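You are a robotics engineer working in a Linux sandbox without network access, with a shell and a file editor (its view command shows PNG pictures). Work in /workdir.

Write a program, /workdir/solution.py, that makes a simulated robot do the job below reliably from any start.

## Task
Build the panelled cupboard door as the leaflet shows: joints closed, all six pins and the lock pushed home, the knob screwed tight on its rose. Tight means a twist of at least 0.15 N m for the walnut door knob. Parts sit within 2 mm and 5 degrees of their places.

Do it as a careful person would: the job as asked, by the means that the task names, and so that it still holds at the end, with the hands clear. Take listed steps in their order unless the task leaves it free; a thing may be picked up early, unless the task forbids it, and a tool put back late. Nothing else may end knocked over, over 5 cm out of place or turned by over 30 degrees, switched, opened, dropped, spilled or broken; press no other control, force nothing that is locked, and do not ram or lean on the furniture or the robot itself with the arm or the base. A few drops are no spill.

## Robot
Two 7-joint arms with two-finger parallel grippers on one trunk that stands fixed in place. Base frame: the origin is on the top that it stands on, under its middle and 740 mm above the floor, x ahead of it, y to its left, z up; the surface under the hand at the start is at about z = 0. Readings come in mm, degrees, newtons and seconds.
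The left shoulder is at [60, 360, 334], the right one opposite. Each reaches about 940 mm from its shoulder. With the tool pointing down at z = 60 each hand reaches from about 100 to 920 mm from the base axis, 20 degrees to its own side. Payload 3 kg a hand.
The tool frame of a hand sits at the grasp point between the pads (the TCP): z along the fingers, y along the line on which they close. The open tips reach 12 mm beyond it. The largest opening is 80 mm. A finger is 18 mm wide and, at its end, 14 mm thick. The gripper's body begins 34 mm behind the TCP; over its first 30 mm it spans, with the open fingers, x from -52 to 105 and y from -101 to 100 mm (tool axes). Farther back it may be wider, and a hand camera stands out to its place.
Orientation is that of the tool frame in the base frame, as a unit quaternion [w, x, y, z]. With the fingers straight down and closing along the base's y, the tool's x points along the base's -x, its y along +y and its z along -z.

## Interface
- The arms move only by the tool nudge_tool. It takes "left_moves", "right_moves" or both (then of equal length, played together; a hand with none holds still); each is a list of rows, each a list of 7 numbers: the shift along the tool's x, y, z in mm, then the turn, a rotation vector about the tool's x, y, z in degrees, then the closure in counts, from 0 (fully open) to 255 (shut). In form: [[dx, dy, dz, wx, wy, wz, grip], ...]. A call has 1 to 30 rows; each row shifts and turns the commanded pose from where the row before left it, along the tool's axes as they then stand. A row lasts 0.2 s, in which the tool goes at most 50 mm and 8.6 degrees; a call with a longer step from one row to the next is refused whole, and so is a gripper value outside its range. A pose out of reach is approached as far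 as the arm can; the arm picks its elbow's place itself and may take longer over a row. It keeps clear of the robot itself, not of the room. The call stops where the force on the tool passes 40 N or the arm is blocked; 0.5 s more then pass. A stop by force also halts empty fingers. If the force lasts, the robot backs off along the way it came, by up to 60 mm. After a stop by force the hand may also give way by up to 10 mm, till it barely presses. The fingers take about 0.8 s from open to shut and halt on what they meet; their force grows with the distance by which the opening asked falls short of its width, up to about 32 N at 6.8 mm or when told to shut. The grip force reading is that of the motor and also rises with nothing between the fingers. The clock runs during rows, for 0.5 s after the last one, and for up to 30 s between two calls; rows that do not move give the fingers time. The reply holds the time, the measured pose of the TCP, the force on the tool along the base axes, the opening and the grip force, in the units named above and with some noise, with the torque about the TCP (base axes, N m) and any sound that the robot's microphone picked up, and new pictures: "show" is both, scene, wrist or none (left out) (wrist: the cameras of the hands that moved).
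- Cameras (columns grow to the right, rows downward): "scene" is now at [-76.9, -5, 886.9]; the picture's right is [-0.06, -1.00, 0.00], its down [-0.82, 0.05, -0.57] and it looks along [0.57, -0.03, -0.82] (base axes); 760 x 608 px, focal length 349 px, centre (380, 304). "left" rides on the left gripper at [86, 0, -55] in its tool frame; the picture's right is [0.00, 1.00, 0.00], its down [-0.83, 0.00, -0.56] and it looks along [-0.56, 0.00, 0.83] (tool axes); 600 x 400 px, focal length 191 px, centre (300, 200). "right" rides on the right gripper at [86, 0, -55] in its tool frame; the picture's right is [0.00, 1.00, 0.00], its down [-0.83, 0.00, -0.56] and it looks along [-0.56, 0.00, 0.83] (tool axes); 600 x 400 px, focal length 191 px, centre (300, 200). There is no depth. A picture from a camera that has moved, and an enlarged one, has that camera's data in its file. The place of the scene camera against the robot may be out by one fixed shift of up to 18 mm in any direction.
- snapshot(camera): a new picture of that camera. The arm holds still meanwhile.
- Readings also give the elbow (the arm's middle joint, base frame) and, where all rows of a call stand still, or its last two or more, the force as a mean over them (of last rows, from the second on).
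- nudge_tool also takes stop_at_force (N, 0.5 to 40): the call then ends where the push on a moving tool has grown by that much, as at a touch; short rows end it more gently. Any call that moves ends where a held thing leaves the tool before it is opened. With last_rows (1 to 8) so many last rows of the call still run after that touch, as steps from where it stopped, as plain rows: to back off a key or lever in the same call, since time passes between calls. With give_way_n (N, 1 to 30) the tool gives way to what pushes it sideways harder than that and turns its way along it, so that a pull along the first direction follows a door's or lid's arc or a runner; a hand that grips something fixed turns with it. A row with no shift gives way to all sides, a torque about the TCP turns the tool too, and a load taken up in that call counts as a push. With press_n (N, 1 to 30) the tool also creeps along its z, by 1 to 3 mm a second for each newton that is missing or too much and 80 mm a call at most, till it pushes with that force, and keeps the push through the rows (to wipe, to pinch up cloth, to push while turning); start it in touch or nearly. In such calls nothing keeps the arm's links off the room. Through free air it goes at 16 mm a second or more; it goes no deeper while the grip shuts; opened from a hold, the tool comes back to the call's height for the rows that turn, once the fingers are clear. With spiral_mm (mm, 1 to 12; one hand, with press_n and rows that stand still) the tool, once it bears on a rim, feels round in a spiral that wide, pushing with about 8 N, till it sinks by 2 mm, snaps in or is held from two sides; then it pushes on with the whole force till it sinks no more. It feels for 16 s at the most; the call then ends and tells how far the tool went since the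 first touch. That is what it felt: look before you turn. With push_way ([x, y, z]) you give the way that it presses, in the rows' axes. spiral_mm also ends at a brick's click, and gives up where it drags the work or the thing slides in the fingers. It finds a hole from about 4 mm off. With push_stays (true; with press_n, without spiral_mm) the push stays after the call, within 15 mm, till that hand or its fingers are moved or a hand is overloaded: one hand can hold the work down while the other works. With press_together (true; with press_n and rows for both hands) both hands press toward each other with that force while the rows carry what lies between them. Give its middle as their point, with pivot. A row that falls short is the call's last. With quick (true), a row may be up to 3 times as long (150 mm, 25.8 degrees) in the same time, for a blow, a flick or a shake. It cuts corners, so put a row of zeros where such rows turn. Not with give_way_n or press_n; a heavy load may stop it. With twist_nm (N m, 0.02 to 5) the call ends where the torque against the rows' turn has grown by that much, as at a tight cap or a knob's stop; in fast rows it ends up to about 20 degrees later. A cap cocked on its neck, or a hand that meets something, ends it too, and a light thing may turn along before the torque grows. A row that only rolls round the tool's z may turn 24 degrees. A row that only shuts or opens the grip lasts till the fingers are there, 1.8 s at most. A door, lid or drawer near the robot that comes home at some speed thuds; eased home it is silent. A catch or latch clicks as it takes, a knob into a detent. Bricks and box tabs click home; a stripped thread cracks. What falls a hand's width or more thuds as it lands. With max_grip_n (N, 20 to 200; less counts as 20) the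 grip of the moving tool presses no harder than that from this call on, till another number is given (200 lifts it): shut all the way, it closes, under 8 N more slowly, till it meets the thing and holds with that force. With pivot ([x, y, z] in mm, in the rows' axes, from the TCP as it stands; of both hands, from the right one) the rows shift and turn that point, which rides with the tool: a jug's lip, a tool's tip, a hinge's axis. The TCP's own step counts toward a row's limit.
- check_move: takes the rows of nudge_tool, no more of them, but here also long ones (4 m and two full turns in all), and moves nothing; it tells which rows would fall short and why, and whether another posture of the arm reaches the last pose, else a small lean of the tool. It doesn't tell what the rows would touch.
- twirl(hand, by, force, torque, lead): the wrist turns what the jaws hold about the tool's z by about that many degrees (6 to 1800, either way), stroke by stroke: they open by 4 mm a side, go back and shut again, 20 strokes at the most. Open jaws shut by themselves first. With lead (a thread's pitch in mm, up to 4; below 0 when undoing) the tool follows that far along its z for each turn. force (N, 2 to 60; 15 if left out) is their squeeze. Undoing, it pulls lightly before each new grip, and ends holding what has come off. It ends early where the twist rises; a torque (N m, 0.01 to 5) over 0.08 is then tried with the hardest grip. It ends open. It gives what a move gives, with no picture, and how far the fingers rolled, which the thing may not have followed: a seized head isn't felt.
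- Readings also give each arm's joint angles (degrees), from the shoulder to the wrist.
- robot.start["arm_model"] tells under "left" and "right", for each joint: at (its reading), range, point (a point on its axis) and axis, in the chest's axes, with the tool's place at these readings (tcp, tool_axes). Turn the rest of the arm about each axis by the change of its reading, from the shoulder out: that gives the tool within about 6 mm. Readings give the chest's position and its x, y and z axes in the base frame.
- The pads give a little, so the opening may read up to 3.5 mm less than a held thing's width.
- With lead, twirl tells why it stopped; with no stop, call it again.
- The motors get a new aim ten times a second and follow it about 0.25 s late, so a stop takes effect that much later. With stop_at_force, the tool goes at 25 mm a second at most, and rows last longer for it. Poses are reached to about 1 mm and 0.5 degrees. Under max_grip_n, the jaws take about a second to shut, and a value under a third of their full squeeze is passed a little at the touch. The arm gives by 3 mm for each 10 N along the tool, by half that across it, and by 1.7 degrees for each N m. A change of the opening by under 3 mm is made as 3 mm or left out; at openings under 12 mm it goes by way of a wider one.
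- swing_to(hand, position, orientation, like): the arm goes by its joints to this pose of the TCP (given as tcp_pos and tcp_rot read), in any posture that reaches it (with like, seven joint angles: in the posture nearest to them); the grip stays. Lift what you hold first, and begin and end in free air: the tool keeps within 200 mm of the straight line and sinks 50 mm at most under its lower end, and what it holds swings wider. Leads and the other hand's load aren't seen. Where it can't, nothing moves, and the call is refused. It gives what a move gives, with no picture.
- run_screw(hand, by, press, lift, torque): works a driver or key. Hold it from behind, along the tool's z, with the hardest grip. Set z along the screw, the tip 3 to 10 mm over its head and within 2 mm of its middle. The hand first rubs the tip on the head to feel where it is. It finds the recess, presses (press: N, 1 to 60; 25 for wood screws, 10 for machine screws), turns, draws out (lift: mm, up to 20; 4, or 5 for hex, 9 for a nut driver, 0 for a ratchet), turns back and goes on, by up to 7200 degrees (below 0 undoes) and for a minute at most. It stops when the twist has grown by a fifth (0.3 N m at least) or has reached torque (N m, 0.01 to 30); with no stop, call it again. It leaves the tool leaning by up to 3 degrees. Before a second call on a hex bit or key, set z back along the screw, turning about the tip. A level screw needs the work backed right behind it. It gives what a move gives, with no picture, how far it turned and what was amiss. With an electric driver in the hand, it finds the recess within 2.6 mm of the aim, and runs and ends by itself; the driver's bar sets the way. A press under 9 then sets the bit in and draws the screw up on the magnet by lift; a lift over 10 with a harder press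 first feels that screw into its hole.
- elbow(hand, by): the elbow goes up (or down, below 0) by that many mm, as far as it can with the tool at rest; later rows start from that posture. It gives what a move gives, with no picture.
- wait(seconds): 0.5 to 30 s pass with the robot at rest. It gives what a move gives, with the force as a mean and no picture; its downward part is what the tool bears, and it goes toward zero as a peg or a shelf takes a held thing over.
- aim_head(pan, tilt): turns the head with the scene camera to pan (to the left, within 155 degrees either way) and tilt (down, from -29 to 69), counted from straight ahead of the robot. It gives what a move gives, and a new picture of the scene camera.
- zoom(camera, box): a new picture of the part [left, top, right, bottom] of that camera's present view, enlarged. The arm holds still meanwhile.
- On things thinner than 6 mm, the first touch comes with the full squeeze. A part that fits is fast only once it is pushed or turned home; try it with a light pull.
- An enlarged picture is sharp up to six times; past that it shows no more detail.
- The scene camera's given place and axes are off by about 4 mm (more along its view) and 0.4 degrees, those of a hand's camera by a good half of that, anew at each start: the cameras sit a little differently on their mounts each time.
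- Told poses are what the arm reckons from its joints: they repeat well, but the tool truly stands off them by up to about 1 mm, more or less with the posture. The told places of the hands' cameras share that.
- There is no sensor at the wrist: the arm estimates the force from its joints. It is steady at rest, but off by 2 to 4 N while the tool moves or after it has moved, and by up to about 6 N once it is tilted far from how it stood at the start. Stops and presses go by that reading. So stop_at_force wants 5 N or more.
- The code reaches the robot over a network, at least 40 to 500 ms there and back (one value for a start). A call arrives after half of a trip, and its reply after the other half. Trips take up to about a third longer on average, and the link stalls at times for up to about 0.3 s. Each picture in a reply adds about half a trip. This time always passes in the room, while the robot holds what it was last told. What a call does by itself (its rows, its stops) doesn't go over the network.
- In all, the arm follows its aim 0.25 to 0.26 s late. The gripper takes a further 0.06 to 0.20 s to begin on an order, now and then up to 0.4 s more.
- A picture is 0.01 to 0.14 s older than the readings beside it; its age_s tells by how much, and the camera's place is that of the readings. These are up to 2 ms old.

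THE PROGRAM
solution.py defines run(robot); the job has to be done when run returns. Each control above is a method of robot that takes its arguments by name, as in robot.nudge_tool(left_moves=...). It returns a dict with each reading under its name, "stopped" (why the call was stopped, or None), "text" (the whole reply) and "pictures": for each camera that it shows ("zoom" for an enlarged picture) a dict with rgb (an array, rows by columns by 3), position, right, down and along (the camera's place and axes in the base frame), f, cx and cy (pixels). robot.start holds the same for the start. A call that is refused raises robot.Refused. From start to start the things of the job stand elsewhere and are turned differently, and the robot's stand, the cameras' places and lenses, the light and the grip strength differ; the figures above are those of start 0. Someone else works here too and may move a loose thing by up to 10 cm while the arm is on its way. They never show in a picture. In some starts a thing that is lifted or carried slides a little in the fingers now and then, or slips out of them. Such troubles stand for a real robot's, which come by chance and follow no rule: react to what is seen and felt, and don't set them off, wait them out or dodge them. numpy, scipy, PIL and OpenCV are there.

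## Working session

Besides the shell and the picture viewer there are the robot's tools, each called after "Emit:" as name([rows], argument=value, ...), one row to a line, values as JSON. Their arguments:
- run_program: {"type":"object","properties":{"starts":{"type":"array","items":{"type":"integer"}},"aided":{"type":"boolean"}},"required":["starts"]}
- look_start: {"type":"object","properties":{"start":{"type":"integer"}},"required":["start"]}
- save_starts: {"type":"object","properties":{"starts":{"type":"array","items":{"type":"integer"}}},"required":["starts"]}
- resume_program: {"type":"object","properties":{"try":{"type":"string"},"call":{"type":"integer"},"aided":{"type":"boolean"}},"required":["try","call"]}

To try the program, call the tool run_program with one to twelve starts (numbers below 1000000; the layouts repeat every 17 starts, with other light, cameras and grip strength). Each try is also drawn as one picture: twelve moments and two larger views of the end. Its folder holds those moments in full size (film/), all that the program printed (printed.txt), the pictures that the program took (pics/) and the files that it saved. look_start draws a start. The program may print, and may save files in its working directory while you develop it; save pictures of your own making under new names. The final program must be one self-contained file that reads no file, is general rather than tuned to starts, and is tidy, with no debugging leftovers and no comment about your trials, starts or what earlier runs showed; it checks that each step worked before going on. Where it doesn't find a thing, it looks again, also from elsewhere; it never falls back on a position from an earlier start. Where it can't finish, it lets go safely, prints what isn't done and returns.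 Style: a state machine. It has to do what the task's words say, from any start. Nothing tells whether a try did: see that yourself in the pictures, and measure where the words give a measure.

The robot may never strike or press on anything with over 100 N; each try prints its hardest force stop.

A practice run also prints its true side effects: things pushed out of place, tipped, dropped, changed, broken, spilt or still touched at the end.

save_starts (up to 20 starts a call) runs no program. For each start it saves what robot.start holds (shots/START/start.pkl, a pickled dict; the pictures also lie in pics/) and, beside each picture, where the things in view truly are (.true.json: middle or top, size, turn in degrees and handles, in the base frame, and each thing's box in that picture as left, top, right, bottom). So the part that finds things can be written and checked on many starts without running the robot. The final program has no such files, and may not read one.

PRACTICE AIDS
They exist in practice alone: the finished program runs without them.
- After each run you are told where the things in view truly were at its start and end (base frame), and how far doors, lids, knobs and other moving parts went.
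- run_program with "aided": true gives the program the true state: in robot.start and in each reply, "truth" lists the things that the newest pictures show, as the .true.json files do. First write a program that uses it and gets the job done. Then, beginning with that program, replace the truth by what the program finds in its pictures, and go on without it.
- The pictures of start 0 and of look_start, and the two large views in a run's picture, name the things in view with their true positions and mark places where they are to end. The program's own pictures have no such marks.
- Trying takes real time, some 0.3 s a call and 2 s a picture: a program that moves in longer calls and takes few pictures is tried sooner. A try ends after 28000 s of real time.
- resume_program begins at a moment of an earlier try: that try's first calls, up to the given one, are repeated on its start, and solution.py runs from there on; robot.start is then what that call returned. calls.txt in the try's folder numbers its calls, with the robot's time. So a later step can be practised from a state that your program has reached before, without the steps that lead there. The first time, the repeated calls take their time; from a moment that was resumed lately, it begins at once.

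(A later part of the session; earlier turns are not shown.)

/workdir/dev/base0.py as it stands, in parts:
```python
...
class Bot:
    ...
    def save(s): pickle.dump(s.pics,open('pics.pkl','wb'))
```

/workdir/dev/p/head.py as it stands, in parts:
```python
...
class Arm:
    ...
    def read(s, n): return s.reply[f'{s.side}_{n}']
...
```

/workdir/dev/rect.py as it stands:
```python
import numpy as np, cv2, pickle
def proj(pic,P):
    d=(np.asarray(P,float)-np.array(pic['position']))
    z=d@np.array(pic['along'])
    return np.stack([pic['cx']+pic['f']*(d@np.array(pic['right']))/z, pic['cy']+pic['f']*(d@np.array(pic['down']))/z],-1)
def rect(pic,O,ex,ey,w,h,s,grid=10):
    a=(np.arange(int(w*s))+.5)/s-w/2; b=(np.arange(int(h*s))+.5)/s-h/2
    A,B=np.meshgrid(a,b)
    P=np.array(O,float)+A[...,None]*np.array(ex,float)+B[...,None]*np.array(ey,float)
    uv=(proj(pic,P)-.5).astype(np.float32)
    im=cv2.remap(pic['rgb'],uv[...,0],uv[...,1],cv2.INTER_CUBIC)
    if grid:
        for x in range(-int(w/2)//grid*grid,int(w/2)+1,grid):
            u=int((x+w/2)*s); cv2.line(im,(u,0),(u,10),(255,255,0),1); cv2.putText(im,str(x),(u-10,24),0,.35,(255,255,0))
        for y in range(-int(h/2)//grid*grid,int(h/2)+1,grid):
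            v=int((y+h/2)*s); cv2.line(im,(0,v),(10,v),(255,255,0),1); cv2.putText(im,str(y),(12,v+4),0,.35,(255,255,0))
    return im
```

Emit:
resume_program(try="011_start22", call=351, aided=true)

```text
start 22: the program ran to its end; ended at 865 s after 63 calls; force stops 0; side effects: none; picture: runs/013_start22/film.png
truly, at the start (base frame, mm): top door rail middle [480.0, -217.0, 19.0], turned -87.0 degrees; narrow door rail middle [461.0, -151.0, 19.0], turned -87.0 degrees; wide door rail middle [510.0, -371.0, 19.0], turned 124.0 degrees; raised walnut panel middle [458.0, 245.0, 19.0], turned 93.0 degrees; raised walnut panel middle [441.0, 361.0, 19.0], turned -8.0 degrees; closing stile middle [632.0, -286.0, 25.0], turned -97.0 degrees; red joint pin middle [562.0, 225.0, 29.0], turned 90.0 degrees; red joint pin middle [562.0, 267.0, 29.0], turned 90.0 degrees; red joint pin middle [562.0, 309.0, 29.0], turned 90.0 degrees; red joint pin middle [604.0, 225.0, 29.0], turned 90.0 degrees; red joint pin middle [604.0, 267.0, 29.0], turned 90.0 degrees; red joint pin middle [604.0, 309.0, 29.0], turned 90.0 degrees; brass lock barrel middle [730.0, 150.0, 14.0], turned 83.0 degrees; brass knob rose middle [672.0, 245.0, 21.0], turned 90.0 degrees; walnut door knob middle [699.0, 1.0, 24.0], turned -87.0 degrees; cupboard door kit board middle [550.0, 45.0, 12.0], turned 90.0 degrees
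truly, at the end (base frame, mm): top door rail middle [502.0, -45.0, 19.0], turned 89.0 degrees; narrow door rail middle [502.0, 39.0, 19.0], turned 89.0 degrees; wide door rail middle [502.0, 128.0, 19.0], turned 89.0 degrees; raised walnut panel middle [501.0, -1.0, 19.0], turned 88.0 degrees; raised walnut panel middle [503.0, 79.0, 19.0], turned 89.0 degrees; closing stile middle [565.0, 43.0, 25.0], turned 90.0 degrees; red joint pin middle [445.0, -44.0, 29.0], turned 89.0 degrees; red joint pin middle [445.0, 40.0, 29.0], turned 100.0 degrees; red joint pin middle [558.0, -47.0, 29.0], turned 78.0 degrees; red joint pin middle [559.0, 38.0, 29.0], turned 101.0 degrees; red joint pin middle [559.0, 127.0, 29.0], turned 101.0 degrees; brass lock barrel middle [568.0, 83.0, 25.0], turned 83.0 degrees; brass knob rose middle [567.0, -5.0, 31.0], turned 90.0 degrees; walnut door knob middle [567.0, -4.0, 48.0], turned -121.0 degrees; cupboard door kit board middle [549.0, 45.0, 12.0], turned 90.0 degrees; hanging stile middle [439.0, 45.0, 19.0], turned 90.0 degrees
.5] F [-1.0, 0.2, -0.6] T [0.0, -0.19, 0.0] w 37.6 0.1 q [ 17  38  19 109 -20  36 -39] 
........................................................................................................................................................................................................
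........................................................................................................................................................................................................
........................................................................................................................................................................................................
........................................................................................................................................................................................................
........................................................................................................................................................................................................
........................................................................................................................................................................................................
........................................................................................................................................................................................................
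........................................................................................................................................................................................................
........................................................................................................................................................................................................
........................................................................................................................................................................................................
........................................................................................................................................................................................................
........................................................................................................................................................................................................
```

```bash
cd /workdir && cat runs/013_start22/out.txt; grep -i -E "crack|sound|click" runs/013_start22/printed.txt | cut -c1-200
```

```text
start yaw -40.1 Tz 0.11 w 41.6 None [565.0, 42.0, 25.0]89.0 [567.0, -5.0, 48.0]-112.0 [440.0, 45.0, 19.0]89.0
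free tw0.05 yaw -119.9 Tz 0.02 w 41.6 None [565.0, 42.0, 25.0]89.0 [567.0, -5.0, 48.0]-112.0 [440.0, 45.0, 19.0]89.0
free tw0.1 yaw -120.0 Tz -0.02 w 41.6 None [565.0, 42.0, 25.0]89.0 [567.0, -5.0, 48.0]-112.0 [440.0, 45.0, 19.0]89.0
free tw0.15 yaw -120.0 Tz 0.02 w 41.6 None [565.0, 42.0, 25.0]89.0 [567.0, -5.0, 48.0]-112.0 [440.0, 45.0, 19.0]89.0
grip tw0.1 yaw -42.2 Tz -0.05 w 26.8 stopped in row 3 (left hand): the torque [565.0, 43.0, 25.0]89.0 [566.0, -4.0, 48.0]-113.0 [440.0, 45.0, 19.0]89.0
grip tw0.2 yaw -41.8 Tz 0.07 w 26.8 stopped in row 3 (left hand): the torque [565.0, 43.0, 25.0]90.0 [567.0, -4.0, 48.0]-113.0 [440.0, 45.0, 19.0]89.0
grip tw0.3 yaw -43.3 Tz 0.12 w 26.8 stopped in row 3 (left hand): the torque [565.0, 43.0, 25.0]89.0 [567.0, -4.0, 48.0]-114.0 [441.0, 45.0, 19.0]89.0
grip tw0.45 yaw -99.4 Tz 0.19 w 26.8 None [566.0, 42.0, 25.0]88.0 [567.0, -5.0, 48.0]-122.0 [441.0, 45.0, 19.0]89.0
grip tw0.7 yaw -99.4 Tz 0.28 w 26.8 None [567.0, 42.0, 25.0]88.0 [567.0, -5.0, 48.0]-123.0 [441.0, 45.0, 19.0]89.0
undo tw0.1 yaw -97.9 Tz 0.2 w 26.8 stopped in row 3 (left hand): the torque [566.0, 42.0, 25.0]88.0 [567.0, -5.0, 48.0]-124.0 [441.0, 45.0, 19.0]89.0
undo tw0.2 yaw -86.9 Tz 0.08 w 26.8 stopped in row 5 (left hand): the torque [566.0, 42.0, 25.0]89.0 [567.0, -5.0, 48.0]-122.0 [441.0, 45.0, 19.0]89.0
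undo tw0.3 yaw -87.2 Tz 0.08 w 26.8 stopped in row 5 (left hand): the torque [565.0, 43.0, 25.0]90.0 [567.0, -4.0, 48.0]-121.0 [439.0, 45.0, 19.0]90.0
```

```bash
cd /workdir && python3 - <<'EOF'
import pickle,numpy as np
from PIL import Image,ImageDraw
s=pickle.load(open('shots/9/start.pkl','rb'))
W=Image.new('RGB',(1800,1500))
W.paste(Image.fromarray(s['pictures']['scene']['rgb']).crop((180,200,480,520)).resize((900,960),Image.LANCZOS),(0,0))
s=pickle.load(open('shots/6/start.pkl','rb'))
W.paste(Image.fromarray(s['pictures']['scene']['rgb']).crop((230,300,530,520)).resize((900,660),Image.LANCZOS),(900,0))
P=pickle.load(open('runs/011_start31/pics.pkl','rb'))
W.paste(Image.fromarray(s['pictures']['left']['rgb']).resize((750,500)),(0,960))
W.paste(Image.fromarray(s['pictures']['right']['rgb']).resize((900,600)),(900,660))
W.save('tmp/a.png')
for n in range(17):
    for c in('left','right','scene'):
        import json
        for t in json.load(open(f'shots/{n}/pics/000_{c}.true.json'))['things']:
            if not any(k in t['name'] for k in('rail','panel','stile','pin','lock','knob','board')): print(n,c,t)
EOF
```

```text
(no output)
```

View /workdir/tmp/a.png

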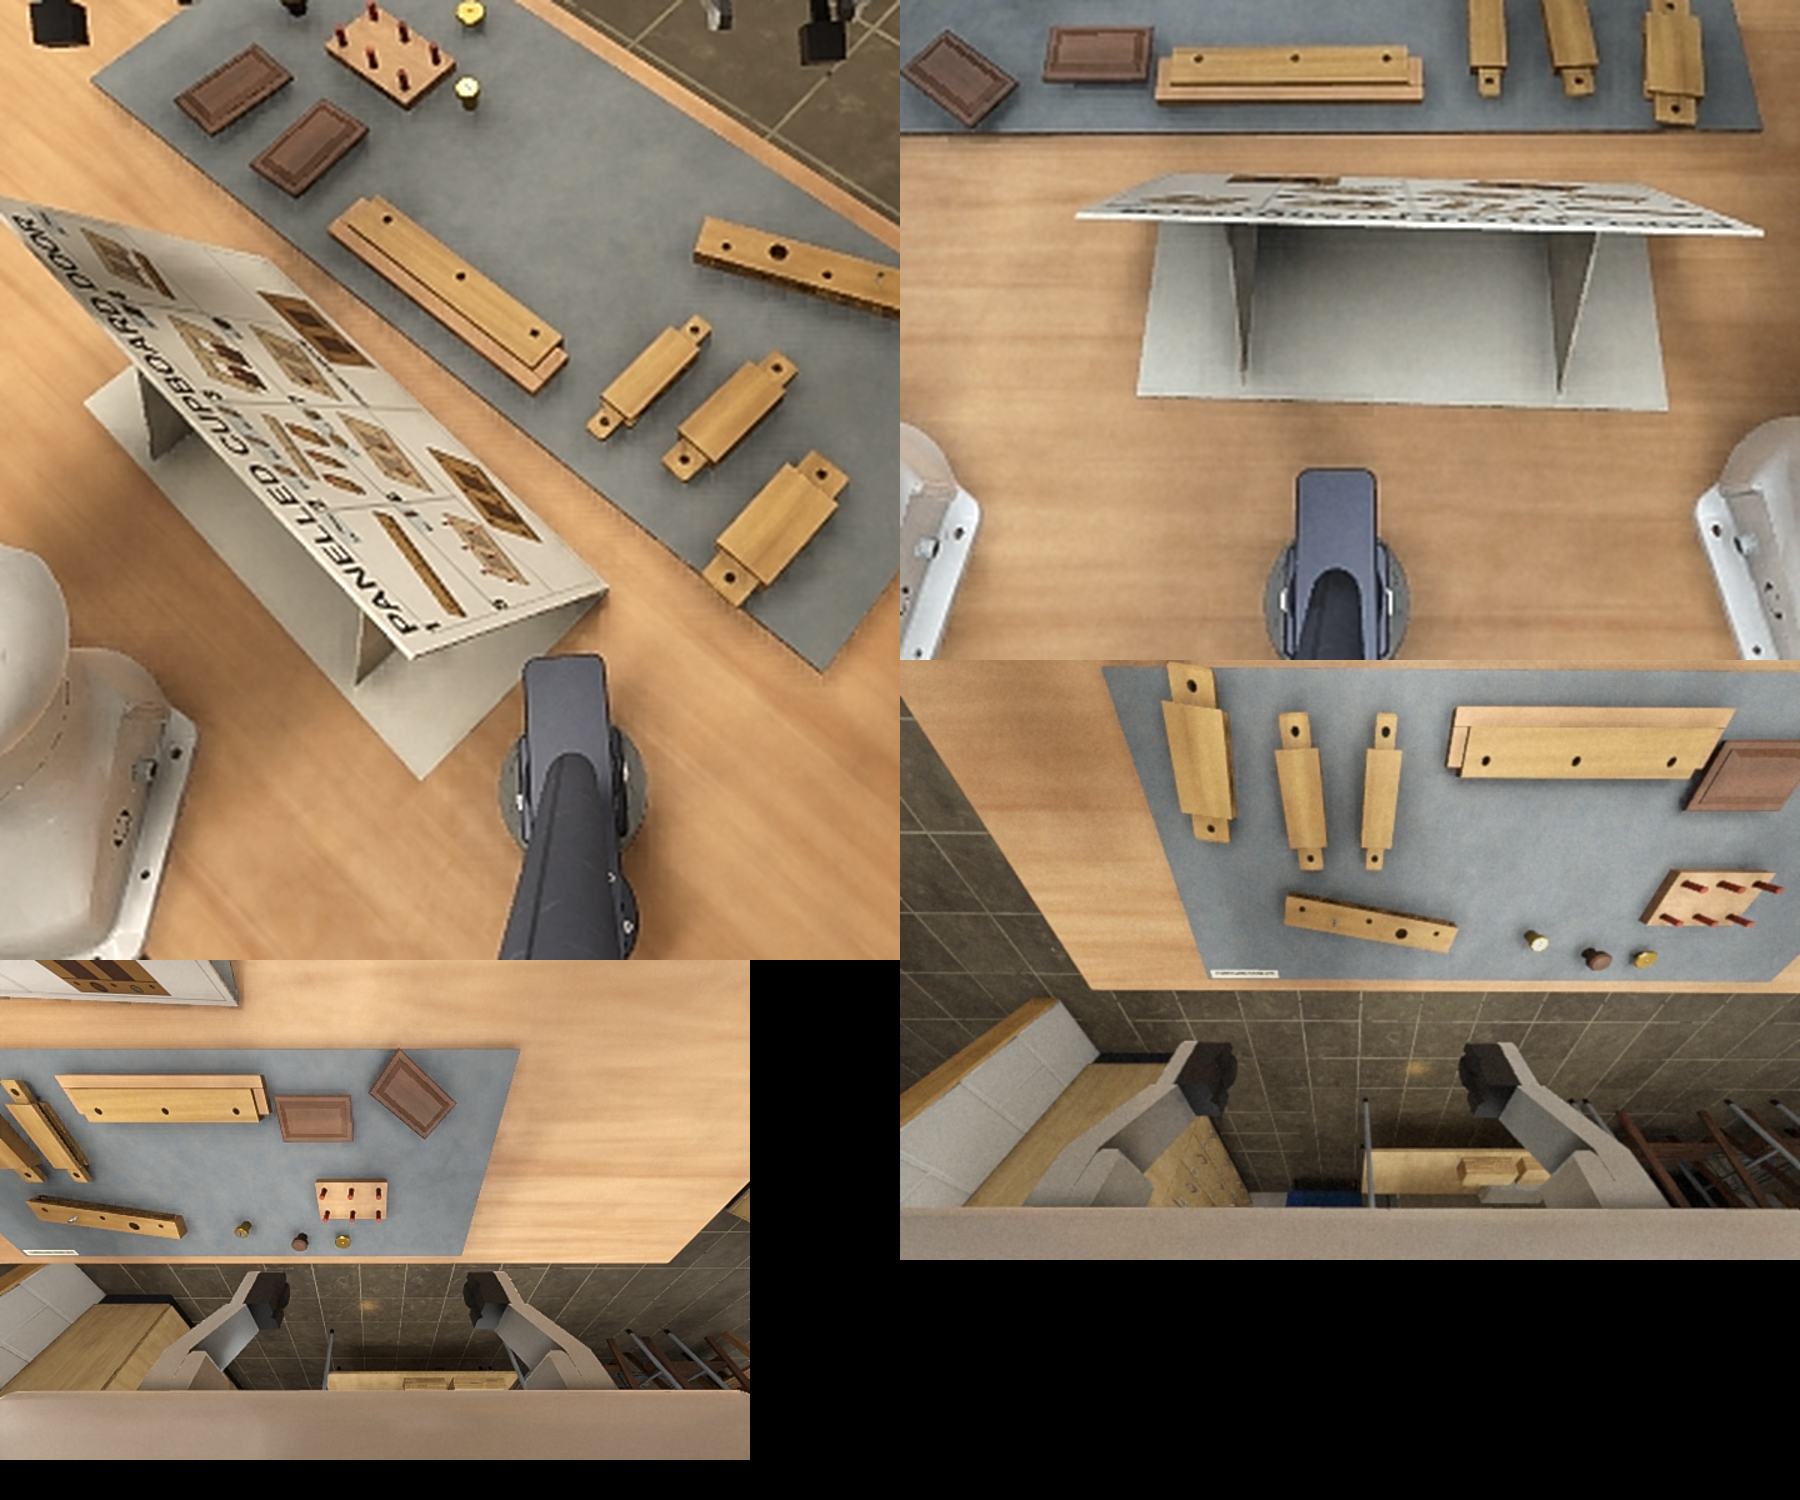

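```bash
cd /workdir && python3 - <<'EOF'
import pickle,numpy as np
def ray(p,u,v): return np.array(p['along'])+np.array(p['right'])*(u-p['cx'])/p['f']+np.array(p['down'])*(v-p['cy'])/p['f']
def hit(p,u,v,z):
    r=ray(p,u,v); c=np.array(p['position']); return c+r*(z-c[2])/r[2]
p=pickle.load(open('shots/6/start.pkl','rb'))['pictures']['scene']
f=lambda a,b:(230+(a-900)/3,300+b/3)
B=[hit(p,*f(*q),2) for q in((1173,174),(1628,184),(1137,394),(1667,410))]
print(np.round(B),np.linalg.norm(B[0]-B[1]),np.linalg.norm(B[2]-B[3]),np.linalg.norm(B[0]-B[2]))
for z in(250,260,266,275):
    T=[hit(p,*f(*q),z) for q in((1076,216),(1763,234))]; print(z,np.round(T),np.linalg.norm(T[0]-T[1]))
p=pickle.load(open('shots/9/start.pkl','rb'))['pictures']['scene']
f=lambda a,b:(180+a/3,200+b/3)
B=[hit(p,*f(*q),2) for q in((267,258),(606,590),(85,403),(421,779))]
print(np.round(B),np.linalg.norm(B[0]-B[1]),np.linalg.norm(B[2]-B[3]),np.linalg.norm(B[1]-B[3]))
for z in(250,260,266,275):
    T=hit(p,*f(412,657),z); e=(B[3]-B[1]); e/=np.linalg.norm(e); print(z,np.round(T),(T-B[1])@e,(T-B[1])@np.cross(e,[0,0,1]))
EOF
grep -o "leaflet[^;]*;" -r runs/*/*.txt | head -3
```

```text
[[ 342.  154.    2.]
 [ 331. -247.    2.]
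 [ 152.  167.    2.]
 [ 138. -249.    2.]] 401.3983248032823 415.9291191974867 190.24334330208384
250 [[ 196.  169.  250.]
 [ 182. -256.  250.]] 424.89550941454763
260 [[ 191.  166.  260.]
 [ 178. -252.  260.]] 418.2063483721272
266 [[ 189.  165.  266.]
 [ 175. -249.  266.]] 414.19285174667493
275 [[ 185.  162.  275.]
 [ 172. -246.  275.]] 408.1726068084965
[[475. 249.   2.]
 [158. -28.   2.]
 [345. 389.   2.]
 [ 34. 112.   2.]] 420.8065711280024 416.63611656987507 187.4269093770378
250 [ 61.  84. 250.] 147.9898106710432 1.5376710897373527
260 [ 59.  83. 260.] 148.4758210755526 -1.1461539033484631
266 [ 57.  82. 266.] 148.76742731825829 -2.756448899199954
275 [ 55.  80. 275.] 149.20483668231677 -5.1718913929772015
```

```bash
mkdir -p /workdir/src && cd /workdir && cat > src/a_geometry.py <<'EOF'
import itertools
from dataclasses import dataclass, field

import cv2
import numpy as np
from scipy.optimize import least_squares
from scipy.spatial.transform import Rotation

# ---------------------------------------------------------------------------
# Geometry (millimetres and degrees)
# ---------------------------------------------------------------------------

AHEAD, LEFT, UP = np.eye(3)
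FINGERS_DOWN = np.diag([-1.0, 1.0, -1.0])


def turn(vector):
    """Rotation matrix of a rotation vector."""
    return Rotation.from_rotvec(np.array(vector, float), degrees=True).as_matrix()


def turn_of(rot):
    """Rotation vector of a rotation matrix."""
    return Rotation.from_matrix(rot).as_rotvec(degrees=True)


def wrap(angle, low=-180.0):
    return (angle - low) % 360.0 + low


def length(vectors):
    return np.linalg.norm(vectors, axis=-1)


def unit(vectors):
    return vectors / (length(vectors)[..., None] + 1e-12)


def angle_between(a, b):
    return np.degrees(np.arccos(np.clip(unit(a) @ unit(b), -1, 1)))


class Pose:
    """A rigid transform; `a @ b` chains poses or maps points."""

    def __init__(self, pos=(0, 0, 0), rot=None):
        self.pos = np.array(pos, float)
        self.rot = np.eye(3) if rot is None else rot

    def __matmul__(self, other):
        if isinstance(other, Pose):
            return Pose(self.pos + self.rot @ other.pos, self.rot @ other.rot)
        return self.pos + np.asarray(other, float) @ self.rot.T

    @property
    def inv(self):
        return Pose(-self.rot.T @ self.pos, self.rot.T)

    @property
    def axis(self):
        return self.rot[:, 2]

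    @property
    def yaw(self):
        r = self.rot
        return np.degrees(np.arctan2(r[1, 0] - r[0, 1], r[0, 0] + r[1, 1]))

    @property
    def tilt(self):
        return angle_between(self.axis, UP)

    def moved(self, shift):
        return Pose(self.pos + shift, self.rot)

    def at_height(self, z):
        return Pose([*self.pos[:2], z], self.rot)

    def levelled(self, z):
        return flat(*self.pos[:2], z, self.yaw)


def flat(x, y, z=0.0, yaw=0.0):
    return Pose([x, y, z], turn(UP * yaw))


def twist(vector):
    """Pose from a shift and a rotation vector."""
    return Pose(vector[:3], turn(vector[3:6]))


def tool(x, y, z, yaw=0.0, tilt=0.0):
    """Hand pose with the fingers down, tilted about the line they close on."""
    return Pose([x, y, z], turn(UP * yaw) @ turn(-LEFT * tilt) @ FINGERS_DOWN)


def box(xs, ys, zs):
    return np.array(list(itertools.product(xs, ys, zs)), float)


def rectangle(xs, ys, z):
    return np.array([[xs[0], ys[0], z], [xs[1], ys[0], z], [xs[1], ys[1], z], [xs[0], ys[1], z]], float)


def circle(radius, z, x=0.0, y=0.0, count=32):
    a = np.arange(count) * 2 * np.pi / count
    return np.stack([x + radius * np.cos(a), y + radius * np.sin(a), np.full(count, float(z))], axis=1)


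def span(half):
    return (-half, half)
EOF
cat > dev/load.py <<'EOF'
import glob,pickle,sys,os
sys.path.insert(0,'/workdir/dev')
def load(upto='z',ns=None):
    ns={} if ns is None else ns
    for f in sorted(glob.glob('/workdir/src/*.py')):
        if os.path.basename(f)[0]<=upto: exec(compile(open(f).read(),f,'exec'),ns)
    return ns
def things(t): return t['things'] if isinstance(t,dict) else t
EOF
cat > dev/cal0.py <<'EOF'
from load import *
load('a',globals())
from rect import *
from PIL import Image
P=pickle.load(open('runs/005_start13/pics.pkl','rb'))
def find(i,name): return [t for t in things(P[i]['truth']) if name in t['name']]
ims=[]
for i,name,z,w,h,s in((0,'top door',23,150,60,12),(19,'panel',21,110,75,8),):
    t=find(i,name)[0]; T=flat(*t['centre'][:2],z,t['yaw']-90)
    ims.append(rect(P[i]['pic'],T.pos,T.rot[:,0],-T.rot[:,1],w,h,s))
W=Image.new('RGB',(1800,1340)); W.paste(Image.fromarray(ims[0]),(0,0)); W.paste(Image.fromarray(ims[1]),(0,730))
W.paste(Image.fromarray(P[20]['pic']['rgb']).resize((900,600),Image.LANCZOS),(900,730))
W.save('tmp/a.png')
EOF
python3 dev/cal0.py
```

```text
(no output)
```

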